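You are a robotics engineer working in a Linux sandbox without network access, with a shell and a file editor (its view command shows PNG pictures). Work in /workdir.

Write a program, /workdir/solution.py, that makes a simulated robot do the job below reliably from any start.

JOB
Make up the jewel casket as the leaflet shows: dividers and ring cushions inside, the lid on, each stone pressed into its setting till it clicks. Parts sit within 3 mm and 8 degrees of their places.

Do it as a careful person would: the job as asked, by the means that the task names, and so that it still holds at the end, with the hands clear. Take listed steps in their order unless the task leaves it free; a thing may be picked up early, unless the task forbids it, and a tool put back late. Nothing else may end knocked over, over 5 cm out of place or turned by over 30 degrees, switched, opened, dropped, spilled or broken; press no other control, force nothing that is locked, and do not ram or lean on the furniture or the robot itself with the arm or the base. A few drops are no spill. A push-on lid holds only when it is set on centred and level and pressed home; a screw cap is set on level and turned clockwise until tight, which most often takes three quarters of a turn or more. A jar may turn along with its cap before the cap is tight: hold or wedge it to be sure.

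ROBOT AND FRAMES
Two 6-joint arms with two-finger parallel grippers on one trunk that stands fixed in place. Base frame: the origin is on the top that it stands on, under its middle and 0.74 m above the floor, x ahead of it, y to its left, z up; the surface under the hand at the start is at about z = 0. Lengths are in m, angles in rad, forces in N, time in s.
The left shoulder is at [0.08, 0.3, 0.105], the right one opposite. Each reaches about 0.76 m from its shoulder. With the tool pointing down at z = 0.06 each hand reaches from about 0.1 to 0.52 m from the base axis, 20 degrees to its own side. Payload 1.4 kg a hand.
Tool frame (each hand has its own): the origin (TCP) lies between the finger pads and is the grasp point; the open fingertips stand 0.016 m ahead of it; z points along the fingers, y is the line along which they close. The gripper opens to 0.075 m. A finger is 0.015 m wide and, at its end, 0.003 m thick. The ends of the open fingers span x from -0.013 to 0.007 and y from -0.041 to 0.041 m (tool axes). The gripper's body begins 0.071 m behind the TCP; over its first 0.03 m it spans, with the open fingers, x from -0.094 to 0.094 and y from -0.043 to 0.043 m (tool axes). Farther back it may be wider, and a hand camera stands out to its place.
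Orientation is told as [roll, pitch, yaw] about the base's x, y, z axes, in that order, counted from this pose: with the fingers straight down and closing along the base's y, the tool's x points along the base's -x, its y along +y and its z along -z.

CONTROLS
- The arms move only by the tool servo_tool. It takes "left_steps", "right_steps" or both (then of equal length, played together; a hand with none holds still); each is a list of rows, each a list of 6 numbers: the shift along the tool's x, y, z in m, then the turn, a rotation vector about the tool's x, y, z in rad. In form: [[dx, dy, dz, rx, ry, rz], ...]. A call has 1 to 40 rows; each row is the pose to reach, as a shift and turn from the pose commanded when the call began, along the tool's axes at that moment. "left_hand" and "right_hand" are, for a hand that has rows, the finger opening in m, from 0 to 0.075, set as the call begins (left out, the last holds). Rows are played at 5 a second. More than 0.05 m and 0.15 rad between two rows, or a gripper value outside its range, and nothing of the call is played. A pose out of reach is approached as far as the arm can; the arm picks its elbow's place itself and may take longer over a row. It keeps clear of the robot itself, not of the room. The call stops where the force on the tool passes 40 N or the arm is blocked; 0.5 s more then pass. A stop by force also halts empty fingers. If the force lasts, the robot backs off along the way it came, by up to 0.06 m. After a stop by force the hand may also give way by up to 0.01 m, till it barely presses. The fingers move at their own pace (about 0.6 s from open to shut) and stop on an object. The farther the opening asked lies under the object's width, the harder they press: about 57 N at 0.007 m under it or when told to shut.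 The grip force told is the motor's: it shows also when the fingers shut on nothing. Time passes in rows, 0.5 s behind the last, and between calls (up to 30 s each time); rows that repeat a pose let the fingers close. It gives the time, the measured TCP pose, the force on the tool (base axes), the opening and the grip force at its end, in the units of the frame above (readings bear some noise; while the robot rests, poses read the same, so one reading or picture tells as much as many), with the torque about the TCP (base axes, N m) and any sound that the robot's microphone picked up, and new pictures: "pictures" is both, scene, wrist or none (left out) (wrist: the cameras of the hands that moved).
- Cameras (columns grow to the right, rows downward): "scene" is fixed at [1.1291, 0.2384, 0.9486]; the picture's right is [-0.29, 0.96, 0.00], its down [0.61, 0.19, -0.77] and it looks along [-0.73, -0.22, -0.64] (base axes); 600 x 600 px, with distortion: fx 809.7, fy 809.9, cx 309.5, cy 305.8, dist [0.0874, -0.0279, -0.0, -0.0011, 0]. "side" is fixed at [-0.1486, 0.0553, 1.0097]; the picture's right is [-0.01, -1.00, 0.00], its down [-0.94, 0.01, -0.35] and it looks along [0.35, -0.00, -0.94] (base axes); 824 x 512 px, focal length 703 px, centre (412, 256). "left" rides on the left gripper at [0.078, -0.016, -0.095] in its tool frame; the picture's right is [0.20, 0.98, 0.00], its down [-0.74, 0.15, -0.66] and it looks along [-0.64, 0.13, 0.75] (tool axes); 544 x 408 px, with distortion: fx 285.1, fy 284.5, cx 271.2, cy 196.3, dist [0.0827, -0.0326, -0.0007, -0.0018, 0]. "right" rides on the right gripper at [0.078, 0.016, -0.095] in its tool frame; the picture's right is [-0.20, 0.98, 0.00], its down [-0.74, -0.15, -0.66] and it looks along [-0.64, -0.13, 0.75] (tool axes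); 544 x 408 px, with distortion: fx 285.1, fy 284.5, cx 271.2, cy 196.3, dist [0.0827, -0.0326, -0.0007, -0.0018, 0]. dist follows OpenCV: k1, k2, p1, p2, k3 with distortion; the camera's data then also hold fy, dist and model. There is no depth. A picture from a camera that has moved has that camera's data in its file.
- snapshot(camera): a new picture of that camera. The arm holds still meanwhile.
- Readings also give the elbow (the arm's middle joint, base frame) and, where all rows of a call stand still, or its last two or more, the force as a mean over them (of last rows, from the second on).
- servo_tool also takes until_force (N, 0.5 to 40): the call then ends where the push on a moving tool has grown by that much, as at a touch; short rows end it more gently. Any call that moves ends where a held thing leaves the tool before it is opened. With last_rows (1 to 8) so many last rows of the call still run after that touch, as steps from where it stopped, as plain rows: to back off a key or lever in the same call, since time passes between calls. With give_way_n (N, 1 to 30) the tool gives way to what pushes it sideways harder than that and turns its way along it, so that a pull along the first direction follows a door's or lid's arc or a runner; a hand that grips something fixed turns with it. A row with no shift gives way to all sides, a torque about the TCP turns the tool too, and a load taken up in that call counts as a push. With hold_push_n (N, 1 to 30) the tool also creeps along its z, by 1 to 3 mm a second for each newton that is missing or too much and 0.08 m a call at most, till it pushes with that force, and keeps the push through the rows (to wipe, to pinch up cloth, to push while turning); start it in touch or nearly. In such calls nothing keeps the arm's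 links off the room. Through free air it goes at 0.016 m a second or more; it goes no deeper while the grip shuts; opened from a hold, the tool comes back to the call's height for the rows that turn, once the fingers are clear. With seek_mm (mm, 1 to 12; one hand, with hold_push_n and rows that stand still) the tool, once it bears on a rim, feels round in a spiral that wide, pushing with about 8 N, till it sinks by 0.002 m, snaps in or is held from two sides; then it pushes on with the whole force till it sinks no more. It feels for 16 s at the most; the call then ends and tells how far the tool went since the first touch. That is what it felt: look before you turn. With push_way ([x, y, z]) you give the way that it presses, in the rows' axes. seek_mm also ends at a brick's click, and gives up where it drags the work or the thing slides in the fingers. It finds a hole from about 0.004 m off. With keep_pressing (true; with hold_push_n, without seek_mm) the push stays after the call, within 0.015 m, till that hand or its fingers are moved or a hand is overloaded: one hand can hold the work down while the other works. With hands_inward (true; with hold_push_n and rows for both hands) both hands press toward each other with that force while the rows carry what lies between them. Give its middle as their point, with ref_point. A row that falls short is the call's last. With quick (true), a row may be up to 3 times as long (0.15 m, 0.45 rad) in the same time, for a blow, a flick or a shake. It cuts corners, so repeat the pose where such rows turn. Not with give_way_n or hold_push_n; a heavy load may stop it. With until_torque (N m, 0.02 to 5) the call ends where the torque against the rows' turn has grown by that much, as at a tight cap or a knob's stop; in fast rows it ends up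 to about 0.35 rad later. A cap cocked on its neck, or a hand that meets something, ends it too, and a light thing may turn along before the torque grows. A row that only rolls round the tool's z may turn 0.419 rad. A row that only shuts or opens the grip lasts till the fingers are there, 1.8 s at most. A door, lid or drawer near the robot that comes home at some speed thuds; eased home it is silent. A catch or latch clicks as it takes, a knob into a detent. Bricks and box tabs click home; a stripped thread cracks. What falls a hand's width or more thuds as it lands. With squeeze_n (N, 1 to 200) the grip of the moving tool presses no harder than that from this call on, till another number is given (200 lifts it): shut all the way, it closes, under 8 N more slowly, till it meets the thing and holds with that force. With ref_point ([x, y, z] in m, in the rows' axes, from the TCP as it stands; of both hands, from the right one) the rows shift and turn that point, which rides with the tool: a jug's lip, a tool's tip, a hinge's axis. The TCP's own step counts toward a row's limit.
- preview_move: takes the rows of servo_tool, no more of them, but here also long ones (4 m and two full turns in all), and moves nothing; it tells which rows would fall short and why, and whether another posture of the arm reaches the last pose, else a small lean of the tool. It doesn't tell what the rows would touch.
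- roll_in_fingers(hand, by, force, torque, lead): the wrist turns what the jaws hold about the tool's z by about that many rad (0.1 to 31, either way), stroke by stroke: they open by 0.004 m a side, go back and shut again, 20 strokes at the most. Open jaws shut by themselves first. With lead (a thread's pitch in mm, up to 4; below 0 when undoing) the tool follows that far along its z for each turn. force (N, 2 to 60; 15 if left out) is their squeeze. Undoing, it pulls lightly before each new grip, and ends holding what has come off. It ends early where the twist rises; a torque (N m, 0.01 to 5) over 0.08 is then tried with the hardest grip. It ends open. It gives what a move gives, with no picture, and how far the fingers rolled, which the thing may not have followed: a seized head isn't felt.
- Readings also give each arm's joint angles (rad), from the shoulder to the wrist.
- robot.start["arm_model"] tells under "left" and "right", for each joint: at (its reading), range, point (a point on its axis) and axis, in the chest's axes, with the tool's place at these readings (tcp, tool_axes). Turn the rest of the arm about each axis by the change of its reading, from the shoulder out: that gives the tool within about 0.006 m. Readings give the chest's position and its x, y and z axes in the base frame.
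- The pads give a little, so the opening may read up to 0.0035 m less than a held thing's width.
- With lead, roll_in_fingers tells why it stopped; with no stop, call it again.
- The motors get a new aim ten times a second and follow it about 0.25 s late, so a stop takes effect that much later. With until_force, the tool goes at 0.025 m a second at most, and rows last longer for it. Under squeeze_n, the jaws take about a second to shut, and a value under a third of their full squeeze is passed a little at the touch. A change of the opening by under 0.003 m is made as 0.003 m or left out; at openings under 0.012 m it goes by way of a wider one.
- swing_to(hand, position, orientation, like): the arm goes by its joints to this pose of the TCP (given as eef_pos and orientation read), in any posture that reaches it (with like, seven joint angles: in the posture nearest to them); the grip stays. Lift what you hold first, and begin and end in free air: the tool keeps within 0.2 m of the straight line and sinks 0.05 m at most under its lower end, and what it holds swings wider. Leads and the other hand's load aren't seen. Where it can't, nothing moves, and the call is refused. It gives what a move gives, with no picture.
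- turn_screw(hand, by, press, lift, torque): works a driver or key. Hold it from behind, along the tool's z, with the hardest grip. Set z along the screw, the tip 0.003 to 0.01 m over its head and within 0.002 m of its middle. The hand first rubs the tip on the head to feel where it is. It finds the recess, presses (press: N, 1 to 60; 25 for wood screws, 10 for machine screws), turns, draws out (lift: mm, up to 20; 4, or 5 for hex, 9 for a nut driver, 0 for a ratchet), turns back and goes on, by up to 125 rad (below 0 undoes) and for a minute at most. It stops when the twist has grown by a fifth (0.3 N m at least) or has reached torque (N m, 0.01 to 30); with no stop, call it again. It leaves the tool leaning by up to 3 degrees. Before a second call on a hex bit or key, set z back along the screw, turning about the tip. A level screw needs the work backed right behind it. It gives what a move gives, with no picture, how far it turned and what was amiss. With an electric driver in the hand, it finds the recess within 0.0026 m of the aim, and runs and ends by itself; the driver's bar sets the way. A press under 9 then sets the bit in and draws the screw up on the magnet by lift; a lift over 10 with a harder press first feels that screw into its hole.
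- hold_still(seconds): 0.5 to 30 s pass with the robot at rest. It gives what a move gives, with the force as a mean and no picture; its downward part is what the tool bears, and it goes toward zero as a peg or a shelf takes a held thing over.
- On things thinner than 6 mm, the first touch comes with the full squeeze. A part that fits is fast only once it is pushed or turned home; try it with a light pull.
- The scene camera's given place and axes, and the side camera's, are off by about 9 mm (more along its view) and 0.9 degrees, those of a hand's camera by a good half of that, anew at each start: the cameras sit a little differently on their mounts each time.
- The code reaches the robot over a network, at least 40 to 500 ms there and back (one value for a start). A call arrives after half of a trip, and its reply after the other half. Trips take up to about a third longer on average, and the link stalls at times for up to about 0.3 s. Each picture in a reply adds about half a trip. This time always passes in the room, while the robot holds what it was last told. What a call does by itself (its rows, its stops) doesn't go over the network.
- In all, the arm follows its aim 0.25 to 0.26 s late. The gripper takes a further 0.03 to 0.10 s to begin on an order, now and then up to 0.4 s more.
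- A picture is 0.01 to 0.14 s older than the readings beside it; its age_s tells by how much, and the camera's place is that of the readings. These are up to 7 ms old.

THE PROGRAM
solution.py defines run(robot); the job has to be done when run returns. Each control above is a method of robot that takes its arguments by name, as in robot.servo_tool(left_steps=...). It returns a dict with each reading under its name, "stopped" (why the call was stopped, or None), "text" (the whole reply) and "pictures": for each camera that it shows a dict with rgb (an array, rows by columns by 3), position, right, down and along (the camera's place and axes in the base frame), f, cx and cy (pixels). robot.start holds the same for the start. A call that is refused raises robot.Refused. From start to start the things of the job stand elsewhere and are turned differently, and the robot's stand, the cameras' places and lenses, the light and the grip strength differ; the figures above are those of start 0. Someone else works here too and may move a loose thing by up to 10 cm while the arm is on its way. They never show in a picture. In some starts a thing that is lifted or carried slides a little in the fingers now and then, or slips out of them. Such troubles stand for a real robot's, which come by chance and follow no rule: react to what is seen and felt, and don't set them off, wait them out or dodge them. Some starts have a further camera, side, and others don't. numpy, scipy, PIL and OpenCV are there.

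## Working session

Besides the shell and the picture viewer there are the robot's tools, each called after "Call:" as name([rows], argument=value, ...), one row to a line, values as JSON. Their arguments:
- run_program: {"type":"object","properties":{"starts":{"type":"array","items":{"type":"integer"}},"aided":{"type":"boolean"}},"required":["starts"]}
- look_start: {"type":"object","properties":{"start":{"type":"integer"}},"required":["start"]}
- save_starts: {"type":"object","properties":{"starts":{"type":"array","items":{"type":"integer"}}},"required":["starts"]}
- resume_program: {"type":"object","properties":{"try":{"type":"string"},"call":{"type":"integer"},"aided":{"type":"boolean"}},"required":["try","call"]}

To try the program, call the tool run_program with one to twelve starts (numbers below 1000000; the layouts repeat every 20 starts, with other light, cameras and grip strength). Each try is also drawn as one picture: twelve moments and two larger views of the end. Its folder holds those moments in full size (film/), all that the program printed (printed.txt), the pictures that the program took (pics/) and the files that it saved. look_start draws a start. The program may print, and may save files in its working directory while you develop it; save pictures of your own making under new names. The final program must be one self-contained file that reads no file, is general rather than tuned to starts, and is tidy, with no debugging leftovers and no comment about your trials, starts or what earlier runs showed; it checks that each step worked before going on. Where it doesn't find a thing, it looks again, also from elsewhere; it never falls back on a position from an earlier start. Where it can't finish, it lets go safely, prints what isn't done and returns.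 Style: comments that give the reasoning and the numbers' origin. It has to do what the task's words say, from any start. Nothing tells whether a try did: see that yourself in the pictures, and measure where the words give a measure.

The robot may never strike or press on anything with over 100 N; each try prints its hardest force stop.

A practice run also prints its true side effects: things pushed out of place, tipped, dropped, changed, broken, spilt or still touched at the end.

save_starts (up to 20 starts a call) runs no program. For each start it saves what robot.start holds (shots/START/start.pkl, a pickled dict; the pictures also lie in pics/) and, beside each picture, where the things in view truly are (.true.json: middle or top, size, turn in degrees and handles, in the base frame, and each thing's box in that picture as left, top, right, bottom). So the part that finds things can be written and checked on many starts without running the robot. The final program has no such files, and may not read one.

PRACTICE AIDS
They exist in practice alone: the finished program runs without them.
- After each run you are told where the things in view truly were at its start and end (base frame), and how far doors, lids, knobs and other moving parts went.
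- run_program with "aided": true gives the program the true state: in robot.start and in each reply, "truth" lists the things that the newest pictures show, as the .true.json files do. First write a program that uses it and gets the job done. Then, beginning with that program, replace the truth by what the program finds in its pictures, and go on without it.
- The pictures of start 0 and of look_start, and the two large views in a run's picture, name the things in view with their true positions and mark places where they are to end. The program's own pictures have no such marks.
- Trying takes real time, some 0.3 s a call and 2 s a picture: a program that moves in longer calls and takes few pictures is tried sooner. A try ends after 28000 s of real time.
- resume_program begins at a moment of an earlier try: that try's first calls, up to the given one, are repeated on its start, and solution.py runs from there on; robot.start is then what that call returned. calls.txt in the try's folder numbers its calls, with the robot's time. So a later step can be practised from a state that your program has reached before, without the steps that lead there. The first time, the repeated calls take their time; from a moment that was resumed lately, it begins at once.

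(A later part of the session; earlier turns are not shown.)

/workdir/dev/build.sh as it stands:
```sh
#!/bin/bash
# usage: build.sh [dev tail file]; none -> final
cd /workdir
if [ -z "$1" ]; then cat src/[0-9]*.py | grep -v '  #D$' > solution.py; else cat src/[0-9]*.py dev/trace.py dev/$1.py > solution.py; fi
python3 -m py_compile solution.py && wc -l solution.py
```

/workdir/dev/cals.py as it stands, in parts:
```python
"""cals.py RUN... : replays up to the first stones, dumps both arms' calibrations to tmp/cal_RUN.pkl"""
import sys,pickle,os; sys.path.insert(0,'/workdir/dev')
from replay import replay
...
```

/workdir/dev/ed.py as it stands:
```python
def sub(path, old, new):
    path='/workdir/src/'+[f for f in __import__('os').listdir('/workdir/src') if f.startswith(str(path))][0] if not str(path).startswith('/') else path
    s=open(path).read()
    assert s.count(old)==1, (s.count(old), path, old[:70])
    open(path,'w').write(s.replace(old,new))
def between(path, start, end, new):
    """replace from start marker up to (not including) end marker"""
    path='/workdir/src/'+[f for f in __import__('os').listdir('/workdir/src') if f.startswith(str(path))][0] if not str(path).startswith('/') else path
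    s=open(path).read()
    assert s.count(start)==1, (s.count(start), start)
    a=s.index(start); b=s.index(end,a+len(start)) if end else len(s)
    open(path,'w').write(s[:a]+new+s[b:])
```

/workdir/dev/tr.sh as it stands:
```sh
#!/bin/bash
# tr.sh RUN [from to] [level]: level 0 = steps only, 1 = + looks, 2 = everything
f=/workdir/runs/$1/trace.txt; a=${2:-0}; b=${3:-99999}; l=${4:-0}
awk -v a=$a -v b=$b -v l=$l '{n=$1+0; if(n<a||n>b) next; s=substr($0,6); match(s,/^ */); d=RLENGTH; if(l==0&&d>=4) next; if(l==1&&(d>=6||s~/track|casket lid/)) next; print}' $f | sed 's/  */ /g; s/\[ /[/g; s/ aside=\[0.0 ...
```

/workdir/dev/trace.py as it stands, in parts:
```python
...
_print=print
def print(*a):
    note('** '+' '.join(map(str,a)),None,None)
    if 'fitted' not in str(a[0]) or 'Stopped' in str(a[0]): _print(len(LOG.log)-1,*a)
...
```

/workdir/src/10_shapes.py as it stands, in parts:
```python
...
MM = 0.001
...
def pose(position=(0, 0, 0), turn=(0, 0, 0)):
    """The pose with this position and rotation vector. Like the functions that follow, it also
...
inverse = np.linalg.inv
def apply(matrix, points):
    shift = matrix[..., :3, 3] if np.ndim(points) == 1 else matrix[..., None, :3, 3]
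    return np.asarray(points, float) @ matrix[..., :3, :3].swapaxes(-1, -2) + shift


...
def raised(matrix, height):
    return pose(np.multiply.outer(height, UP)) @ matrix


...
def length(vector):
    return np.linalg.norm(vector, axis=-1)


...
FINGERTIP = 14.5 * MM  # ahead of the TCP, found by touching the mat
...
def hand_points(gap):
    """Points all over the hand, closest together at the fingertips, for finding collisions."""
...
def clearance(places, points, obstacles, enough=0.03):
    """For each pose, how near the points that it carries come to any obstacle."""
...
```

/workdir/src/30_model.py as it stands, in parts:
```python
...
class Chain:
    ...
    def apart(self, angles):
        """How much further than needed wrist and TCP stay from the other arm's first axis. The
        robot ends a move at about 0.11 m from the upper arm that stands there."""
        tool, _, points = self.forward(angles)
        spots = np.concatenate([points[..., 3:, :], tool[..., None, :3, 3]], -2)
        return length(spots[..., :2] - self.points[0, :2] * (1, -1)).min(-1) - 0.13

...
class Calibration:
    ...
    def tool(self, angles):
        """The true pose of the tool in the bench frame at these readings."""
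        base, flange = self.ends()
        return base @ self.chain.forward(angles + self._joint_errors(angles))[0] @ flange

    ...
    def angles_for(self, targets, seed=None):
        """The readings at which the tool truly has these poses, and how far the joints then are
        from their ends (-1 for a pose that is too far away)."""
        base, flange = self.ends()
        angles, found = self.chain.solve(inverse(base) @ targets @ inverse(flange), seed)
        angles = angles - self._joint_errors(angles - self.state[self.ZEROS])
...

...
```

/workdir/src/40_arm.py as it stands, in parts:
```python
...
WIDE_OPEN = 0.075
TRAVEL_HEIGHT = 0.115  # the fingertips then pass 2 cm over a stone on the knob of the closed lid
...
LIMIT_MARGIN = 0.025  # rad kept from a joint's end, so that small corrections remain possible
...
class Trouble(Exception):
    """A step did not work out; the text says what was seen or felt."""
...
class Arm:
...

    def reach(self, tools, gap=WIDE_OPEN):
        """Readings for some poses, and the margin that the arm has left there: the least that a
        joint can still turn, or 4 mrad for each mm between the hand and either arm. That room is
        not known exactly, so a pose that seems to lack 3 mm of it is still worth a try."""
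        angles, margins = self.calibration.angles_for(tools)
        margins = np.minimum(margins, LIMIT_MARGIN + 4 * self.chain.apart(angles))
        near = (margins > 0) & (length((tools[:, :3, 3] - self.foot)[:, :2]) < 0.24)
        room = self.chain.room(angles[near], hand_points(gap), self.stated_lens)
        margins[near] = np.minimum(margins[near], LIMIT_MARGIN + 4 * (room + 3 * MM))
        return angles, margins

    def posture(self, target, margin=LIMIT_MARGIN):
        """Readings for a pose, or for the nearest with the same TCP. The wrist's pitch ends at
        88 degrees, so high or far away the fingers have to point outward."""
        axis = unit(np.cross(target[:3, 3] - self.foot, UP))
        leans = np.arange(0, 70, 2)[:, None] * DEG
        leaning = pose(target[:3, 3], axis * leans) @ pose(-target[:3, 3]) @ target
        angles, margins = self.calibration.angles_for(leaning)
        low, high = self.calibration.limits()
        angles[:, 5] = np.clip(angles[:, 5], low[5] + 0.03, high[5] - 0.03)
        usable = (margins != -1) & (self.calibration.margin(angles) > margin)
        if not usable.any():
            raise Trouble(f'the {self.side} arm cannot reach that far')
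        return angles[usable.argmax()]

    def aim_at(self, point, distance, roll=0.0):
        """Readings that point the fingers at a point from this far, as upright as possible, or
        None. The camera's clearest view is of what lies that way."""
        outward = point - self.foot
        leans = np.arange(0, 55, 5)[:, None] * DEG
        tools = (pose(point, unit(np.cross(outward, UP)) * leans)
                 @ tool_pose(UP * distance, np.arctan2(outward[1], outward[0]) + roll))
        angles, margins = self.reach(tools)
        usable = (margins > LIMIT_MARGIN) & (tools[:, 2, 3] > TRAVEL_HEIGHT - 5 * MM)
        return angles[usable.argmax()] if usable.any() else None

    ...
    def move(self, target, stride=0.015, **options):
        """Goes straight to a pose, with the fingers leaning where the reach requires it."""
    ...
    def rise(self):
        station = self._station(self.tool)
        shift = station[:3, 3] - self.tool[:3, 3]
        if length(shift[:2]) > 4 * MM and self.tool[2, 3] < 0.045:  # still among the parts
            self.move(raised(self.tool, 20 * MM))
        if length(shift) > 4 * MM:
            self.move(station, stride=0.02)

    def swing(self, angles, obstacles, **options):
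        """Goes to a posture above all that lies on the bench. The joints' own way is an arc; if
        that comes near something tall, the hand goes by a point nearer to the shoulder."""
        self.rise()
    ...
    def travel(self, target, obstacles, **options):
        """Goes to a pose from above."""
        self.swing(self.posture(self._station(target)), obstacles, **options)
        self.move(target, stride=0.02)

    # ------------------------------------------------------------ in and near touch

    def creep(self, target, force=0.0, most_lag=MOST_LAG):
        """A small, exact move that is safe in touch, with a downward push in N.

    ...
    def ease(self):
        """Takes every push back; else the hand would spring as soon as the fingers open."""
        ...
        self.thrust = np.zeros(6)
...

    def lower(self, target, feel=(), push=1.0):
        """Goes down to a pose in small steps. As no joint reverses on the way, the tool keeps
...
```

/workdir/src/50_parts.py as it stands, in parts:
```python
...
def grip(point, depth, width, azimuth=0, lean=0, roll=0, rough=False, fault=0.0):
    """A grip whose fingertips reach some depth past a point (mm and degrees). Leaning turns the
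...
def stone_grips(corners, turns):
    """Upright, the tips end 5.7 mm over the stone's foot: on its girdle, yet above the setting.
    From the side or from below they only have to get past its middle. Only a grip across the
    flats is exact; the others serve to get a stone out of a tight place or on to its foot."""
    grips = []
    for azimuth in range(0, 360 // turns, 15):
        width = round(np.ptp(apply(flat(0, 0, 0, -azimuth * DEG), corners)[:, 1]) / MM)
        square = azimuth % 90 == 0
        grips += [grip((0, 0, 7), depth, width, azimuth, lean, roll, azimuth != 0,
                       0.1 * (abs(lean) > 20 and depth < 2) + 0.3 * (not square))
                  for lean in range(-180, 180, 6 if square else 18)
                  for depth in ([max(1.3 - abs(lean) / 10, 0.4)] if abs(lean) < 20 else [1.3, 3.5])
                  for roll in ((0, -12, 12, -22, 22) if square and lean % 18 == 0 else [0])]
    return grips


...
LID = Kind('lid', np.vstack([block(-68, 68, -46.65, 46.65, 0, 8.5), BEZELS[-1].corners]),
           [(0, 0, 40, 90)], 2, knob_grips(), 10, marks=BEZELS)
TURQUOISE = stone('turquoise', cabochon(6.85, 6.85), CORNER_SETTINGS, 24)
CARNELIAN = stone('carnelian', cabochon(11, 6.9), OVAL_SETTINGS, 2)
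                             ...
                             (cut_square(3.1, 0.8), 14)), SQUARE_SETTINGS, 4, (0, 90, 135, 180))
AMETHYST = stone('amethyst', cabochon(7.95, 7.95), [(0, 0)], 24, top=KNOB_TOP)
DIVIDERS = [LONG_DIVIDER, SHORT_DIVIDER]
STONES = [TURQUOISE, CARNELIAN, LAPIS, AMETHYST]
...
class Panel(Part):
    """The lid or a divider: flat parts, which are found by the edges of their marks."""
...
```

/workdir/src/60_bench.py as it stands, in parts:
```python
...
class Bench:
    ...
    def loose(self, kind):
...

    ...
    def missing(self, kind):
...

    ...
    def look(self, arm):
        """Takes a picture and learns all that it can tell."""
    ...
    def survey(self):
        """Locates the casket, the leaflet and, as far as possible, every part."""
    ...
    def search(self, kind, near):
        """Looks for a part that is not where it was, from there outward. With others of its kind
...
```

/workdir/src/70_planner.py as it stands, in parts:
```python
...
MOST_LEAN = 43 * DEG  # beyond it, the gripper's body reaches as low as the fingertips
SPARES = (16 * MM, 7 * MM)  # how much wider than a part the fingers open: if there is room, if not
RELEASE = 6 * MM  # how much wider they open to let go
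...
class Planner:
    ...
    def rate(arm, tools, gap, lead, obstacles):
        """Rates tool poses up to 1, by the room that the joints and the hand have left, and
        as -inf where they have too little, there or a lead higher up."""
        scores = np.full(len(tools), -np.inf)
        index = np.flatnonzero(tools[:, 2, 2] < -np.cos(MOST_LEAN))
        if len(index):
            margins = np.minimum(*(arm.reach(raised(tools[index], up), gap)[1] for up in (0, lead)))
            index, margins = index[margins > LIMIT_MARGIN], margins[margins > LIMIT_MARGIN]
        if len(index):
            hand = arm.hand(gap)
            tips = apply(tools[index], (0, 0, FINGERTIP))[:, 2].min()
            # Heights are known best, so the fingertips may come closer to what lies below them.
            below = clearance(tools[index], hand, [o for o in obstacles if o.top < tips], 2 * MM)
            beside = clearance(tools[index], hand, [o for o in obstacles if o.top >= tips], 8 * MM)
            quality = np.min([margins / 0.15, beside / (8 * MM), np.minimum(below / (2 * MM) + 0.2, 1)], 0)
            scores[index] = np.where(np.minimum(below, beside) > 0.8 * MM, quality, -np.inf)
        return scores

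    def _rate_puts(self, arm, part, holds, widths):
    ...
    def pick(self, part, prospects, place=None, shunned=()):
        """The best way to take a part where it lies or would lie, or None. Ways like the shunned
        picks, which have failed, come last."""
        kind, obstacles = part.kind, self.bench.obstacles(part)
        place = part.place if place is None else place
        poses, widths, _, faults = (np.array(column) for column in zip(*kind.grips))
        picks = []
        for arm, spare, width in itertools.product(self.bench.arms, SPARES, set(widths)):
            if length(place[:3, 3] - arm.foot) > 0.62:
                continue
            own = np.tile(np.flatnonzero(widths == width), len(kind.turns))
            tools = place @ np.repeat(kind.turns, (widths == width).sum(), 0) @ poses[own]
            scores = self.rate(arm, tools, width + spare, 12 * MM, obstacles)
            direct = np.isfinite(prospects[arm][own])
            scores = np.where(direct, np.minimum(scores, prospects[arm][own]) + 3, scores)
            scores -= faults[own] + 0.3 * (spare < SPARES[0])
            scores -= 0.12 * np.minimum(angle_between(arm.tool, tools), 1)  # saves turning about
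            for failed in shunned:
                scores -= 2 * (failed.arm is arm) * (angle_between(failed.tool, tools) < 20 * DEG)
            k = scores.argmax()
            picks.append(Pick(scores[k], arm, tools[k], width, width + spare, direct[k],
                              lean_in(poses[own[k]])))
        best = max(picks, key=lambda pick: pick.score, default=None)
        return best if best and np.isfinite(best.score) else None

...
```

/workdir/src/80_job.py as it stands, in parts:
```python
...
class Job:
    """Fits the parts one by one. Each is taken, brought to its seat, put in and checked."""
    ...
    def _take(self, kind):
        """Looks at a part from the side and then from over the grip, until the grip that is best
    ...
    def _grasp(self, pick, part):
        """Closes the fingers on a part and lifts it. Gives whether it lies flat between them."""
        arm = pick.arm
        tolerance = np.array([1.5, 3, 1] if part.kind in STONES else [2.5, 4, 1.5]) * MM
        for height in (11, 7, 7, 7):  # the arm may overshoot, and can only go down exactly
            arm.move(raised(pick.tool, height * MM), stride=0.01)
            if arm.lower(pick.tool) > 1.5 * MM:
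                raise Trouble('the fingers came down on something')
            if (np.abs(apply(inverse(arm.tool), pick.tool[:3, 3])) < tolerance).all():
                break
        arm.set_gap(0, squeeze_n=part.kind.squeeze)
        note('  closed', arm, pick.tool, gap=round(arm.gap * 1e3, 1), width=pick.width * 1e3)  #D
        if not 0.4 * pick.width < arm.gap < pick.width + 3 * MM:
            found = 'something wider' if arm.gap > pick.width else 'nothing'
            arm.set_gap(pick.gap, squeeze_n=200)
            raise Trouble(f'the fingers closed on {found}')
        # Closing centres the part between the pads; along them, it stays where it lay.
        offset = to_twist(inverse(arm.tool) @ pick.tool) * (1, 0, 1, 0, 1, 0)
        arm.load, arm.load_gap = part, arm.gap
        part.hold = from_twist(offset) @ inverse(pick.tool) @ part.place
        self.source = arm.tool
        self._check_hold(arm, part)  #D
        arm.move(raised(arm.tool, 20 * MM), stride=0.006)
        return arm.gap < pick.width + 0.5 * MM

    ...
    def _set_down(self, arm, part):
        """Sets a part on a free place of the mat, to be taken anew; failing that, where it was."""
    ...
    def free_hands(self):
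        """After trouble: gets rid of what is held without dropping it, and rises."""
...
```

```bash
cd /workdir; cat > tmp/p2.py <<'EOF'
import sys; sys.path.insert(0,'/workdir/dev')
from ed import *
between(50,"""        grips += [grip((0, 0, 7), depth, width, azimuth, lean, roll, azimuth != 0,""","    return grips\n","""        for lean in range(-180, 180, 6 if square else 18):
            upright = abs(lean) < 20
            rolls = (0, -12, 12, -22, 22) if square and (upright or lean % 18 == 0) else [0]
            grips += [grip((0, 0, 7), depth - upright * abs(roll) / 30, width, azimuth, lean, roll,
                           azimuth != 0, 0.1 * (not upright and depth < 2) + 0.3 * (not square))
                      for depth in ([max(1.3 - abs(lean) / 10, 0.4)] if upright else [1.3, 3.5])
                      for roll in rolls]
""")
sub(50,"CORNER_SETTINGS, 24)","CORNER_SETTINGS, 48)")
sub(50,"[(0, 0)], 24, top","[(0, 0)], 48, top")
sub(70,"SPARES = (16 * MM, 7 * MM)  # how much wider than a part the fingers open: if there is room, if not",
"SPARES = np.array([16, 7.5, 4.2]) * MM  # how much wider than a part the fingers open, by the room")
sub(70,"scores -= faults[own] + 0.3 * (spare < SPARES[0])","scores -= faults[own] + 0.3 * (spare < SPARES).sum()")
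between(40,"    def reach(self, tools","    def posture(",'''    def reach(self, tools, gap=WIDE_OPEN):
        """Readings for some poses, the least that a joint can still turn there, and the room
        between the hand and either arm."""
        angles, margins = self.calibration.angles_for(tools)
        room = self.chain.apart(angles)
        near = (margins > 0) & (length((tools[:, :3, 3] - self.foot)[:, :2]) < 0.24)
        own = self.chain.room(angles[near], hand_points(gap), self.stated_lens)
        room[near] = np.minimum(room[near], own)
        return angles, margins, room

''')
sub(40,"""        angles, margins = self.reach(tools)
        usable = (margins > LIMIT_MARGIN) & (tools[:, 2, 3] > TRAVEL_HEIGHT - 5 * MM)
""","""        angles, margins, room = self.reach(tools)
        usable = (margins > LIMIT_MARGIN) & (room > 0) & (tools[:, 2, 3] > TRAVEL_HEIGHT - 5 * MM)
""")
sub(30,"""        return length(spots[..., :2] - self.points[0, :2] * (1, -1)).min(-1) - 0.13""","""        return length(spots[..., :2] - self.points[0, :2] * (1, -1)).min(-1) - 0.13""")
between(70,'''        """Rates tool poses up to 1''',"        return scores\n",'''        """Rates tool poses up to 1, by the room that the joints and the hand have left, and as
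        -inf where they have too little, there or a lead higher up. The room toward the robot itself
        is not known exactly, so a pose that seems to lack 3 mm of it is still a last resort."""
        scores = np.full(len(tools), -np.inf)
        index = np.flatnonzero(tools[:, 2, 2] < -np.cos(MOST_LEAN))
        if len(index):
            margins, room = np.minimum(*(arm.reach(raised(tools[index], up), gap)[1:] for up in (0, lead)))
            usable = (margins > LIMIT_MARGIN) & (room > -3 * MM)
            index, margins, room = index[usable], margins[usable], room[usable]
        if len(index):
            hand = arm.hand(gap)
            tips = apply(tools[index], (0, 0, FINGERTIP))[:, 2].min()
            # Heights are known best, so the fingertips may come closer to what lies below them.
            below = clearance(tools[index], hand, [o for o in obstacles if o.top < tips], 2 * MM)
            beside = clearance(tools[index], hand, [o for o in obstacles if o.top >= tips], 8 * MM)
            quality = np.min([margins / 0.15, beside / (8 * MM), np.minimum(below / (2 * MM) + 0.2, 1),
                              np.interp(room / MM, (-3, 5, 28), (-4, 0.35, 1))], 0)
            scores[index] = np.where(np.minimum(below, beside) > 0.8 * MM, quality, -np.inf)
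''')
sub(40,"""        if length(shift) > 4 * MM:
            self.move(station, stride=0.02)
""","""        if length(shift) > 4 * MM:
            self.move(station, stride=0.02)
            if self.fell_short:  # the shoulder overhangs the hand
                self.move(pose(shift * (0.4, 0.4, 0)) @ self.tool)
                self.move(station, stride=0.02)
""")
sub(40,"""        self.move(target, stride=0.02)

""","""        self.move(target, stride=0.02)
        if self.fell_short:  # there may be room below the shoulder
            self.move(raised(self.tool, target[2, 3] - self.tool[2, 3]))
            self.move(target)

""")
sub(80,"""            if arm.lower(pick.tool) > 1.5 * MM:
                raise Trouble('the fingers came down on something')
            if (np.abs(apply(inverse(arm.tool), pick.tool[:3, 3])) < tolerance).all():
                break
""","""            left = arm.lower(pick.tool)
            if left > 3 * MM:
                raise Trouble('the fingers came down on something')
            goal = apply(raised(pick.tool, max(left, 0)), (0, 0, 0))  # so little short will do
            if (np.abs(apply(inverse(arm.tool), goal)) < tolerance).all():
                break
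        if left > MM:
            arm.ease()
""")
EOF
python3 tmp/p2.py; grep -n "\.reach(" src/*; cat > dev/x6.py <<'EOF'
def experiment(robot):
    job=Job(robot); b=job.bench; b.survey()
    b.lid=Panel(LID,b.casket@LID.seats[0])
    part=min([p for p in b.parts if p.kind in STONES],key=lambda p:length(p.middle-b.arms[0].foot))
    _print('foot',b.arms[0].foot*1e3,part.kind.name,part.middle*1e3)
    kind=part.kind; near=part.middle
    job._next_part=lambda k:(b.search(k,near) if b.missing(k) else 0,min(b.loose(k),key=lambda p:length(p.middle-near)))[1]
    for k in range(8):
        try:
            if k: job.free_hands()
            arm,part,direct=job._take(kind)
            print('taken',direct,round(arm.gap*1e3,1))
            job._set_down(arm,part); print('set down',part.middle*1e3); break
        except Trouble as t: print(t)
    job.free_hands(); b.look(b.arms[0])
EOF
bash dev/build.sh x6
```

```text
src/40_arm.py:117:        angles, margins, room = self.reach(tools)
src/70_planner.py:41:            margins, room = np.minimum(*(arm.reach(raised(tools[index], up), gap)[1:] for up in (0, lead)))
src/80_job.py:229:        end = max((1, -1), key=lambda end: arm.reach(tool_at(33 * MM, 0, end * dip)[None])[1][0])
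2565 solution.py
```

Call:
run_program(starts=[125], aided=true)

```text
start 125: the program ran to its end; ended at 164 s after 88 calls; force stops 0; side effects: none; picture: runs/025_start125/film.png
truly, at the start (base frame, m): long divider middle [0.18, 0.102, 0.023], turned -90.0 degrees; short divider middle [0.275, 0.037, 0.023], turned 0.0 degrees; short divider middle [0.275, 0.092, 0.023], turned 0.0 degrees; ring cushion middle [0.384, 0.226, 0.018], turned -50.0 degrees; ring cushion middle [0.222, 0.201, 0.022], turned -115.0 degrees; casket lid middle [0.384, -0.433, 0.023], turned 16.0 degrees; round turquoise stone middle [0.144, 0.02, 0.019], turned -163.0 degrees; round turquoise stone middle [0.126, -0.355, 0.007], turned 74.0 degrees; round turquoise stone middle [0.258, -0.323, 0.019], turned 68.0 degrees; round turquoise stone middle [0.187, -0.422, 0.007], turned -169.0 degrees; oval carnelian stone middle [0.126, -0.133, 0.007], turned 105.0 degrees; oval carnelian stone middle [0.245, -0.39, 0.019], turned -122.0 degrees; square lapis stone middle [0.338, -0.073, 0.019], turned -174.0 degrees; square lapis stone middle [0.213, -0.378, 0.019], turned -83.0 degrees; round amethyst stone middle [0.156, -0.424, 0.007], turned -47.0 degrees; casket leaflet middle [0.523, -0.064, 0.133], turned -90.0 degrees
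truly, at the end (base frame, m): long divider middle [0.18, 0.102, 0.023], turned -90.0 degrees; short divider middle [0.275, 0.037, 0.023], turned 0.0 degrees; short divider middle [0.275, 0.092, 0.023], turned 0.0 degrees; ring cushion middle [0.384, 0.226, 0.018], turned -50.0 degrees; ring cushion middle [0.222, 0.201, 0.022], turned -115.0 degrees; casket lid middle [0.384, -0.433, 0.023], turned 16.0 degrees; round turquoise stone middle [0.144, 0.02, 0.019], turned -163.0 degrees; round turquoise stone middle [0.323, -0.237, 0.019], turned 99.0 degrees; round turquoise stone middle [0.258, -0.323, 0.019], turned 68.0 degrees; round turquoise stone middle [0.187, -0.422, 0.007], turned -169.0 degrees; oval carnelian stone middle [0.126, -0.133, 0.007], turned 105.0 degrees; oval carnelian stone middle [0.245, -0.39, 0.019], turned -122.0 degrees; square lapis stone middle [0.338, -0.073, 0.019], turned -174.0 degrees; square lapis stone middle [0.213, -0.378, 0.019], turned -83.0 degrees; round amethyst stone middle [0.156, -0.424, 0.007], turned -47.0 degrees; casket body middle [0.265, -0.098, 0.029], turned -90.0 degrees
foot [-208.8 -202.7    0.0] turquoise [-139.9 -256.8    7.0]
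65 taken True 12.3
83 set down [  57.3 -139.4   19.0]
calls 89 pics 20 cpu 20
```

Call:
run_program(starts=[5,25,45,65,85,105], aided=true)

```text
start 5: the program ran to its end; ended at 137 s after 91 calls; force stops 0; side effects: none; picture: runs/026_start5/film.png
truly, at the start (base frame, m): long divider middle [0.18, 0.102, 0.023], turned -90.0 degrees; short divider middle [0.275, 0.037, 0.023], turned 0.0 degrees; short divider middle [0.275, 0.092, 0.023], turned 0.0 degrees; ring cushion middle [0.384, 0.226, 0.018], turned -50.0 degrees; ring cushion middle [0.222, 0.201, 0.022], turned -115.0 degrees; casket lid middle [0.384, -0.433, 0.023], turned 16.0 degrees; round turquoise stone middle [0.144, 0.02, 0.019], turned -163.0 degrees; round turquoise stone middle [0.126, -0.355, 0.007], turned 74.0 degrees; round turquoise stone middle [0.258, -0.323, 0.019], turned 68.0 degrees; round turquoise stone middle [0.187, -0.422, 0.007], turned -169.0 degrees; oval carnelian stone middle [0.126, -0.133, 0.007], turned 105.0 degrees; oval carnelian stone middle [0.245, -0.39, 0.019], turned -122.0 degrees; square lapis stone middle [0.338, -0.073, 0.019], turned -174.0 degrees; square lapis stone middle [0.213, -0.378, 0.019], turned -83.0 degrees; round amethyst stone middle [0.156, -0.424, 0.007], turned -47.0 degrees; casket leaflet middle [0.523, -0.064, 0.133], turned -90.0 degrees
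truly, at the end (base frame, m): long divider middle [0.18, 0.102, 0.023], turned -90.0 degrees; short divider middle [0.275, 0.037, 0.023], turned 0.0 degrees; short divider middle [0.275, 0.092, 0.023], turned 0.0 degrees; ring cushion middle [0.384, 0.226, 0.018], turned -50.0 degrees; ring cushion middle [0.222, 0.201, 0.022], turned -115.0 degrees; casket lid middle [0.384, -0.433, 0.023], turned 16.0 degrees; round turquoise stone middle [0.144, 0.02, 0.019], turned -163.0 degrees; round turquoise stone middle [0.325, -0.237, 0.019], turned 91.0 degrees; round turquoise stone middle [0.258, -0.323, 0.019], turned 68.0 degrees; round turquoise stone middle [0.187, -0.422, 0.007], turned -169.0 degrees; oval carnelian stone middle [0.126, -0.133, 0.007], turned 105.0 degrees; oval carnelian stone middle [0.245, -0.39, 0.019], turned -122.0 degrees; square lapis stone middle [0.338, -0.073, 0.019], turned -174.0 degrees; square lapis stone middle [0.213, -0.378, 0.019], turned -83.0 degrees; round amethyst stone middle [0.156, -0.424, 0.007], turned -47.0 degrees; casket body middle [0.265, -0.098, 0.029], turned -90.0 degrees
foot [-208.9 -203.0    0.0] turquoise [-140.5 -256.6    7.0]
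68 taken True 12.5
86 set down [  59.2 -139.2   19.0]
calls 92 pics 21 cpu 20

start 25: the program ran to its end; ended at 468 s after 252 calls; force stops 0; side effects: none; picture: runs/026_start25/film.png
truly, at the start (base frame, m): long divider middle [0.18, 0.102, 0.023], turned -90.0 degrees; short divider middle [0.275, 0.037, 0.023], turned 0.0 degrees; short divider middle [0.275, 0.092, 0.023], turned 0.0 degrees; ring cushion middle [0.384, 0.226, 0.018], turned -50.0 degrees; ring cushion middle [0.222, 0.201, 0.022], turned -115.0 degrees; casket lid middle [0.384, -0.433, 0.023], turned 16.0 degrees; round turquoise stone middle [0.144, 0.02, 0.019], turned -163.0 degrees; round turquoise stone middle [0.126, -0.355, 0.007], turned 74.0 degrees; round turquoise stone middle [0.258, -0.323, 0.019], turned 68.0 degrees; round turquoise stone middle [0.187, -0.422, 0.007], turned -169.0 degrees; oval carnelian stone middle [0.126, -0.133, 0.007], turned 105.0 degrees; oval carnelian stone middle [0.245, -0.39, 0.019], turned -122.0 degrees; square lapis stone middle [0.338, -0.073, 0.019], turned -174.0 degrees; square lapis stone middle [0.213, -0.378, 0.019], turned -83.0 degrees; round amethyst stone middle [0.156, -0.424, 0.007], turned -47.0 degrees; nail brush middle [0.412, 0.6, 0.177], turned -90.0 degrees
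truly, at the end (base frame, m): long divider middle [0.18, 0.102, 0.023], turned -90.0 degrees; short divider middle [0.275, 0.037, 0.023], turned 0.0 degrees; short divider middle [0.275, 0.092, 0.023], turned 0.0 degrees; ring cushion middle [0.384, 0.226, 0.018], turned -50.0 degrees; ring cushion middle [0.222, 0.201, 0.022], turned -115.0 degrees; casket lid middle [0.384, -0.433, 0.023], turned 16.0 degrees; round turquoise stone middle [0.144, 0.02, 0.019], turned -163.0 degrees; round turquoise stone middle [0.124, -0.336, 0.007], turned 77.0 degrees; round turquoise stone middle [0.258, -0.323, 0.019], turned 68.0 degrees; round turquoise stone middle [0.187, -0.422, 0.007], turned -169.0 degrees; oval carnelian stone middle [0.126, -0.133, 0.007], turned 105.0 degrees; oval carnelian stone middle [0.245, -0.39, 0.019], turned -122.0 degrees; square lapis stone middle [0.338, -0.073, 0.019], turned -174.0 degrees; square lapis stone middle [0.213, -0.378, 0.019], turned -83.0 degrees; round amethyst stone middle [0.156, -0.424, 0.007], turned -47.0 degrees; nail brush middle [0.412, 0.6, 0.177], turned -90.0 degrees
foot [-208.7 -202.6    0.0] turquoise [-140.5 -256.8    7.0]
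61 the fingers came down on something
84 the fingers came down on something
136 the fingers came down on something
191 the fingers came down on something
233 the fingers closed on nothing
243 it is no longer where it was
246 no camera gets near the turquoise
248 no camera gets near the turquoise
calls 253 pics 42 cpu 89

start 45: the program ran to its end; ended at 190 s after 112 calls; force stops 0; side effects: none; picture: runs/026_start45/film.png
truly, at the start (base frame, m): long divider middle [0.18, 0.102, 0.023], turned -90.0 degrees; short divider middle [0.275, 0.037, 0.023], turned 0.0 degrees; short divider middle [0.275, 0.092, 0.023], turned 0.0 degrees; ring cushion middle [0.384, 0.226, 0.018], turned -50.0 degrees; ring cushion middle [0.222, 0.201, 0.022], turned -115.0 degrees; casket lid middle [0.384, -0.433, 0.023], turned 16.0 degrees; round turquoise stone middle [0.144, 0.02, 0.019], turned -163.0 degrees; round turquoise stone middle [0.126, -0.355, 0.007], turned 74.0 degrees; round turquoise stone middle [0.258, -0.323, 0.019], turned 68.0 degrees; round turquoise stone middle [0.187, -0.422, 0.007], turned -169.0 degrees; oval carnelian stone middle [0.126, -0.133, 0.007], turned 105.0 degrees; oval carnelian stone middle [0.245, -0.39, 0.019], turned -122.0 degrees; square lapis stone middle [0.338, -0.073, 0.019], turned -174.0 degrees; square lapis stone middle [0.213, -0.378, 0.019], turned -83.0 degrees; round amethyst stone middle [0.156, -0.424, 0.007], turned -47.0 degrees; casket leaflet middle [0.523, -0.064, 0.133], turned -90.0 degrees
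truly, at the end (base frame, m): long divider middle [0.18, 0.102, 0.023], turned -90.0 degrees; short divider middle [0.275, 0.037, 0.023], turned 0.0 degrees; short divider middle [0.275, 0.092, 0.023], turned 0.0 degrees; ring cushion middle [0.384, 0.226, 0.018], turned -50.0 degrees; ring cushion middle [0.222, 0.201, 0.022], turned -115.0 degrees; casket lid middle [0.384, -0.433, 0.023], turned 16.0 degrees; round turquoise stone middle [0.144, 0.02, 0.019], turned -163.0 degrees; round turquoise stone middle [0.325, -0.237, 0.019], turned 95.0 degrees; round turquoise stone middle [0.258, -0.323, 0.019], turned 68.0 degrees; round turquoise stone middle [0.187, -0.422, 0.007], turned -169.0 degrees; oval carnelian stone middle [0.126, -0.133, 0.007], turned 105.0 degrees; oval carnelian stone middle [0.245, -0.39, 0.019], turned -122.0 degrees; square lapis stone middle [0.338, -0.073, 0.019], turned -174.0 degrees; square lapis stone middle [0.213, -0.378, 0.019], turned -83.0 degrees; round amethyst stone middle [0.156, -0.424, 0.007], turned -47.0 degrees; casket body middle [0.265, -0.098, 0.029], turned -90.0 degrees
foot [-209.5 -202.7    0.0] turquoise [-139.6 -257.1    7.0]
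56 the fingers came down on something
89 taken True 12.5
107 set down [  59.3 -139.4   19.0]
calls 113 pics 24 cpu 30

start 65: the program ran to its end; ended at 365 s after 242 calls; force stops 0; side effects: none; picture: runs/026_start65/film.png
truly, at the start (base frame, m): long divider middle [0.18, 0.102, 0.023], turned -90.0 degrees; short divider middle [0.275, 0.037, 0.023], turned 0.0 degrees; short divider middle [0.275, 0.092, 0.023], turned 0.0 degrees; ring cushion middle [0.384, 0.226, 0.018], turned -50.0 degrees; ring cushion middle [0.222, 0.201, 0.022], turned -115.0 degrees; casket lid middle [0.384, -0.433, 0.023], turned 16.0 degrees; round turquoise stone middle [0.144, 0.02, 0.019], turned -163.0 degrees; round turquoise stone middle [0.126, -0.355, 0.007], turned 74.0 degrees; round turquoise stone middle [0.258, -0.323, 0.019], turned 68.0 degrees; round turquoise stone middle [0.187, -0.422, 0.007], turned -169.0 degrees; oval carnelian stone middle [0.126, -0.133, 0.007], turned 105.0 degrees; oval carnelian stone middle [0.245, -0.39, 0.019], turned -122.0 degrees; square lapis stone middle [0.338, -0.073, 0.019], turned -174.0 degrees; square lapis stone middle [0.213, -0.378, 0.019], turned -83.0 degrees; round amethyst stone middle [0.156, -0.424, 0.007], turned -47.0 degrees; nail brush middle [0.412, 0.6, 0.177], turned -90.0 degrees
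truly, at the end (base frame, m): long divider middle [0.18, 0.102, 0.023], turned -90.0 degrees; short divider middle [0.275, 0.037, 0.023], turned 0.0 degrees; short divider middle [0.275, 0.092, 0.023], turned 0.0 degrees; ring cushion middle [0.384, 0.226, 0.018], turned -50.0 degrees; ring cushion middle [0.222, 0.201, 0.022], turned -115.0 degrees; casket lid middle [0.384, -0.433, 0.023], turned 16.0 degrees; round turquoise stone middle [0.144, 0.02, 0.019], turned -163.0 degrees; round turquoise stone middle [0.109, -0.331, 0.007], turned 69.0 degrees; round turquoise stone middle [0.258, -0.323, 0.019], turned 68.0 degrees; round turquoise stone middle [0.187, -0.422, 0.007], turned -169.0 degrees; oval carnelian stone middle [0.126, -0.133, 0.007], turned 105.0 degrees; oval carnelian stone middle [0.245, -0.39, 0.019], turned -122.0 degrees; square lapis stone middle [0.338, -0.073, 0.019], turned -174.0 degrees; square lapis stone middle [0.213, -0.378, 0.019], turned -83.0 degrees; round amethyst stone middle [0.156, -0.424, 0.007], turned -47.0 degrees; nail brush middle [0.412, 0.6, 0.177], turned -90.0 degrees
foot [-209.0 -202.9    0.0] turquoise [-139.7 -257.6    7.0]
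58 the fingers came down on something
85 the fingers came down on something
105 the fingers came down on something
126 the fingers came down on something
174 the fingers closed on nothing
184 it is no longer where it was
204 the fingers came down on something
236 the fingers closed on nothing
calls 243 pics 37 cpu 77

start 85: the program ran to its end; ended at 146 s after 90 calls; force stops 0; side effects: none; picture: runs/026_start85/film.png
truly, at the start (base frame, m): long divider middle [0.18, 0.102, 0.023], turned -90.0 degrees; short divider middle [0.275, 0.037, 0.023], turned 0.0 degrees; short divider middle [0.275, 0.092, 0.023], turned 0.0 degrees; ring cushion middle [0.384, 0.226, 0.018], turned -50.0 degrees; ring cushion middle [0.222, 0.201, 0.022], turned -115.0 degrees; casket lid middle [0.384, -0.433, 0.023], turned 16.0 degrees; round turquoise stone middle [0.144, 0.02, 0.019], turned -163.0 degrees; round turquoise stone middle [0.126, -0.355, 0.007], turned 74.0 degrees; round turquoise stone middle [0.258, -0.323, 0.019], turned 68.0 degrees; round turquoise stone middle [0.187, -0.422, 0.007], turned -169.0 degrees; oval carnelian stone middle [0.126, -0.133, 0.007], turned 105.0 degrees; oval carnelian stone middle [0.245, -0.39, 0.019], turned -122.0 degrees; square lapis stone middle [0.338, -0.073, 0.019], turned -174.0 degrees; square lapis stone middle [0.213, -0.378, 0.019], turned -83.0 degrees; round amethyst stone middle [0.156, -0.424, 0.007], turned -47.0 degrees; casket leaflet middle [0.523, -0.064, 0.133], turned -90.0 degrees
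truly, at the end (base frame, m): long divider middle [0.18, 0.102, 0.023], turned -90.0 degrees; short divider middle [0.275, 0.037, 0.023], turned 0.0 degrees; short divider middle [0.275, 0.092, 0.023], turned 0.0 degrees; ring cushion middle [0.384, 0.226, 0.018], turned -50.0 degrees; ring cushion middle [0.222, 0.201, 0.022], turned -115.0 degrees; casket lid middle [0.384, -0.433, 0.023], turned 16.0 degrees; round turquoise stone middle [0.144, 0.02, 0.019], turned -163.0 degrees; round turquoise stone middle [0.324, -0.236, 0.019], turned 118.0 degrees; round turquoise stone middle [0.258, -0.323, 0.019], turned 68.0 degrees; round turquoise stone middle [0.187, -0.422, 0.007], turned -169.0 degrees; oval carnelian stone middle [0.126, -0.133, 0.007], turned 105.0 degrees; oval carnelian stone middle [0.245, -0.39, 0.019], turned -122.0 degrees; square lapis stone middle [0.338, -0.073, 0.019], turned -174.0 degrees; square lapis stone middle [0.213, -0.378, 0.019], turned -83.0 degrees; round amethyst stone middle [0.156, -0.424, 0.007], turned -47.0 degrees; casket body middle [0.265, -0.098, 0.029], turned -90.0 degrees
foot [-208.7 -202.7    0.0] turquoise [-139.9 -256.7    7.0]
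66 taken True 12.2
85 set down [  58.8 -139.0   19.0]
calls 91 pics 21 cpu 19

start 105: the program ran to its end; ended at 137 s after 91 calls; force stops 0; side effects: none; picture: runs/026_start105/film.png
truly, at the start (base frame, m): long divider middle [0.18, 0.102, 0.023], turned -90.0 degrees; short divider middle [0.275, 0.037, 0.023], turned 0.0 degrees; short divider middle [0.275, 0.092, 0.023], turned 0.0 degrees; ring cushion middle [0.384, 0.226, 0.018], turned -50.0 degrees; ring cushion middle [0.222, 0.201, 0.022], turned -115.0 degrees; casket lid middle [0.384, -0.433, 0.023], turned 16.0 degrees; round turquoise stone middle [0.144, 0.02, 0.019], turned -163.0 degrees; round turquoise stone middle [0.126, -0.355, 0.007], turned 74.0 degrees; round turquoise stone middle [0.258, -0.323, 0.019], turned 68.0 degrees; round turquoise stone middle [0.187, -0.422, 0.007], turned -169.0 degrees; oval carnelian stone middle [0.126, -0.133, 0.007], turned 105.0 degrees; oval carnelian stone middle [0.245, -0.39, 0.019], turned -122.0 degrees; square lapis stone middle [0.338, -0.073, 0.019], turned -174.0 degrees; square lapis stone middle [0.213, -0.378, 0.019], turned -83.0 degrees; round amethyst stone middle [0.156, -0.424, 0.007], turned -47.0 degrees; nail brush middle [0.412, 0.6, 0.177], turned -90.0 degrees
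truly, at the end (base frame, m): long divider middle [0.18, 0.102, 0.023], turned -90.0 degrees; short divider middle [0.275, 0.037, 0.023], turned 0.0 degrees; short divider middle [0.275, 0.092, 0.023], turned 0.0 degrees; ring cushion middle [0.384, 0.226, 0.018], turned -50.0 degrees; ring cushion middle [0.222, 0.201, 0.022], turned -115.0 degrees; casket lid middle [0.384, -0.433, 0.023], turned 16.0 degrees; round turquoise stone middle [0.144, 0.02, 0.019], turned -163.0 degrees; round turquoise stone middle [0.324, -0.237, 0.019], turned 120.0 degrees; round turquoise stone middle [0.258, -0.323, 0.019], turned 68.0 degrees; round turquoise stone middle [0.187, -0.422, 0.007], turned -169.0 degrees; oval carnelian stone middle [0.126, -0.133, 0.007], turned 105.0 degrees; oval carnelian stone middle [0.245, -0.39, 0.019], turned -122.0 degrees; square lapis stone middle [0.338, -0.073, 0.019], turned -174.0 degrees; square lapis stone middle [0.213, -0.378, 0.019], turned -83.0 degrees; round amethyst stone middle [0.156, -0.424, 0.007], turned -47.0 degrees; casket body middle [0.265, -0.098, 0.029], turned -90.0 degrees
foot [-209.6 -202.5    0.0] turquoise [-140.2 -256.9    7.0]
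69 taken True 12.2
86 set down [  58.2 -139.7   19.0]
calls 92 pics 21 cpu 21
```

```bash
cd /workdir; for s in 25 65; do grep mount runs/026_start$s/trace.txt | grep right | tail -1; done;  for s in 5 45 85 105; do grep mount runs/026_start$s/trace.txt | grep right | tail -1; done; bash dev/tr.sh 026_start25 30 140 1 | grep -v -E 'mount|new|glimpse' | cut -c1-165 | head -50;  bash dev/tr.sh 026_start25 52 61 2 | grep lower
```

```text
 119     mount side=right share=0.75 at=[ 76.5  18.5 -88.6]
 151     mount side=right share=0.75 at=[ 81.4  12.3 -97.4]
  91     mount side=right share=0.82 at=[ 78.8  18.3 -98.2]
  69     mount side=right share=0.69 at=[  74.2   16.6 -100.9]
  90     mount side=right share=0.79 at=[ 77.4  17.5 -93.3]
  86     mount side=right share=0.79 at=[  83.0   17.0 -101.1]
 42 take kind=turquoise at=[-140.5 -256.8 7.0]
 42 pick r d[94.9 -40.8 110.1] r[-15.8 -9.6 47.2] at[-45 -302 161] est[-140.5 -256.8 7.0] y0 t0 true[-139 -257 7] y74 t0 score=2.33 lean=18 gap=18.2
 45 short text=row 5 (row 5: the arm would meet the robot's body; short by 0.012 m and 0.017 rad)
 46 short text=row 1 (row 1: the arm would meet the robot's body; short by 0.005 m and 0.0 rad)
 47 short text=row 1 (row 1: the arm would meet the robot's body; short by 0.012 m and 0.017 rad)
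 49 locate kind=turquoise planes=[36] cost=9 margin=29 tilt=0
 49 pick r d[7.6 -1.7 21.2] r[2.1 0.3 23.0] at[-131 -263 72] est[-139.3 -257.0 7.0] y29 t0 true[-139 -257 7] y74 t0 score=2.41 lean=18 gap=18.2
 54 locate kind=turquoise planes=[36, 33] cost=25 margin=37 tilt=0
 54 pick r d[1.8 0.1 1.1] r[0.3 -0.3 -1.5] at[-137 -261 52] est[-139.6 -257.0 7.0] y30 t0 true[-139 -257 7] y74 t0 score=2.46 lean=18 gap=18.2
 61 ** the fingers came down on something
 65 take kind=turquoise at=[-139.6 -257.0 7.0]
 65 pick r d[60.0 -41.2 64.3] r[0.3 0.3 0.9] at[-79 -303 115] est[-139.6 -257.0 7.0] y30 t0 true[-139 -257 7] y74 t0 score=0.48 lean=18 gap=18.2
 67 short text=row 5 (row 5: the arm would meet the robot's body; short by 0.009 m and 0.0 rad)
 68 short text=row 1 (row 1: the arm would meet the robot's body; short by 0.006 m and 0.0 rad)
 69 short text=row 1 (row 1: the arm would meet the robot's body; short by 0.011 m and 0.0 rad)
 71 locate kind=turquoise planes=[36] cost=10 margin=28 tilt=0
 71 pick r d[7.7 0.8 22.2] r[1.7 0.4 23.0] at[-131 -260 73] est[-139.3 -257.0 7.0] y29 t0 true[-139 -257 7] y74 t0 score=0.41 lean=18 gap=18.2
 76 locate kind=turquoise planes=[36, 34] cost=28 margin=35 tilt=0
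 76 pick r d[0.9 0.6 1.8] r[0.4 0.1 -1.2] at[-138 -261 52] est[-139.4 -257.1 7.0] y60 t0 true[-139 -257 7] y74 t0 score=0.46 lean=18 gap=18.2
 84 ** the fingers came down on something
 88 take kind=turquoise at=[-139.4 -257.1 7.0]
 88 pick r d[55.6 -44.6 63.4] r[-10.5 24.6 -75.9] at[-82 -307 114] est[-139.4 -257.1 7.0] y60 t0 true[-139 -257 7] y74 t0 score=-1.11 lean=23 gap=21.5
 90 short text=row 5 (row 5: the arm would meet the robot's body; short by 0.009 m and 0.0 rad)
 91 short text=row 1 (row 1: the arm would meet the robot's body; short by 0.005 m and 0.0 rad)
 92 short text=row 1 (row 1: the arm would meet the robot's body; short by 0.01 m and 0.017 rad)
 94 locate kind=turquoise planes=[36] cost=11 margin=42 tilt=0
 94 pick r d[5.7 1.4 21.8] r[-12.0 23.1 -53.5] at[-132 -261 72] est[-139.3 -257.0 7.0] y30 t0 true[-139 -257 7] y74 t0 score=-1.11 lean=23 gap=21.5
 99 wider share=0.56 wider=0.56
 99 locate kind=turquoise planes=[36, 36] cost=57 margin=43 tilt=0
 99 pick r d[1.3 -0.6 -0.5] r[9.6 -25.0 74.4] at[-136 -261 50] est[-137.8 -256.3 7.3] y32 t0 true[-139 -257 7] y74 t0 score=-1.89 lean=18 gap=18.2
 104 locate kind=turquoise planes=[36, 36, 34] cost=76 margin=39 tilt=0
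 104 pick r d[2.4 1.7 0.4] r[-9.2 25.2 -73.8] at[-136 -261 51] est[-139.3 -257.1 7.2] y29 t0 true[-139 -257 7] y74 t0 score=-0.76 lean=23 gap=30.0
 109 wider share=0.46 wider=0.45
 109 locate kind=turquoise planes=[36, 36, 34, 36] cost=110 margin=45 tilt=0
 109 pick r d[2.7 3.7 3.8] r[-9.4 -39.3 84.1] at[-136 -260 52] est[-138.1 -256.4 7.5] y61 t0 true[-139 -257 7] y74 t0 score=-1.34 lean=36 gap=18.2
 114 locate kind=turquoise planes=[36, 34, 36, 29] cost=97 margin=51 tilt=0
 114 pick r d[0.3 -0.9 -0.9] r[9.7 38.8 -85.1] at[-137 -263 50] est[-139.0 -256.5 7.3] y60 t0 true[-139 -257 7] y74 t0 score=-0.84 lean=23 gap=30.0
 119 wider share=0.46 wider=0.48
 119 locate kind=turquoise planes=[34, 36, 29, 36] cost=94 margin=52 tilt=0
 119 pick r d[2.1 1.0 3.4] r[-8.7 -39.2 82.6] at[-137 -263 51] est[-138.1 -256.4 7.4] y26 t0 true[-139 -257 7] y74 t0 score=-1.28 lean=36 gap=18.2
 124 locate kind=turquoise planes=[36, 29, 36, 30] cost=76 margin=57 tilt=0
 124 pick r d[0.8 -1.8 -0.8] r[18.4 0.5 -12.4] at[-138 -263 50] est[-139.0 -256.5 7.3] y61 t0 true[-139 -257 7] y74 t0 score=-1.53 lean=18 gap=21.5
 129 locate kind=turquoise planes=[29, 36, 30, 36] cost=68 margin=62 tilt=0
 129 pick r d[1.3 0.1 0.6] r[-0.4 -0.2 -0.9] at[-137 -261 51] est[-139.3 -257.1 7.3] y61 t0 true[-139 -257 7] y74 t0 score=-1.58 lean=18 gap=21.5
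 136 ** the fingers came down on something
 140 take kind=turquoise at=[-139.3 -257.1 7.3]
 140 pick r d[55.8 -46.0 68.2] r[-18.0 -0.0 15.6] at[-84 -311 116] est[-139.3 -257.1 7.3] y61 t0 true[-139 -257 7] y74 t0 score=-1.54 lean=36 gap=18.2
 56 lower r d[0.9 -0.4 9.3] r[-0.2 0.0 0.1] F[-0.3 -0.7 0.7] sunk=2.1
 57 lower r d[0.1 0.7 6.4] r[-0.0 0.0 0.1] F[0.6 0.2 0.3] sunk=2.8
 58 lower r d[0.1 0.7 6.4] r[-0.0 0.0 0.1] F[0.0 0.2 0.4] sunk=-0.0
 59 lower r d[0.0 0.8 6.4] r[-0.0 0.0 0.1] F[0.6 0.4 -1.1] sunk=0.0
 60 lower r d[0.1 0.6 5.9] r[0.1 0.1 0.2] F[-0.1 1.2 0.7] sunk=0.5
 61 lower r d[0.1 0.6 5.9] r[0.1 0.1 0.2] F[1.0 -0.7 -0.7] sunk=-0.0
```

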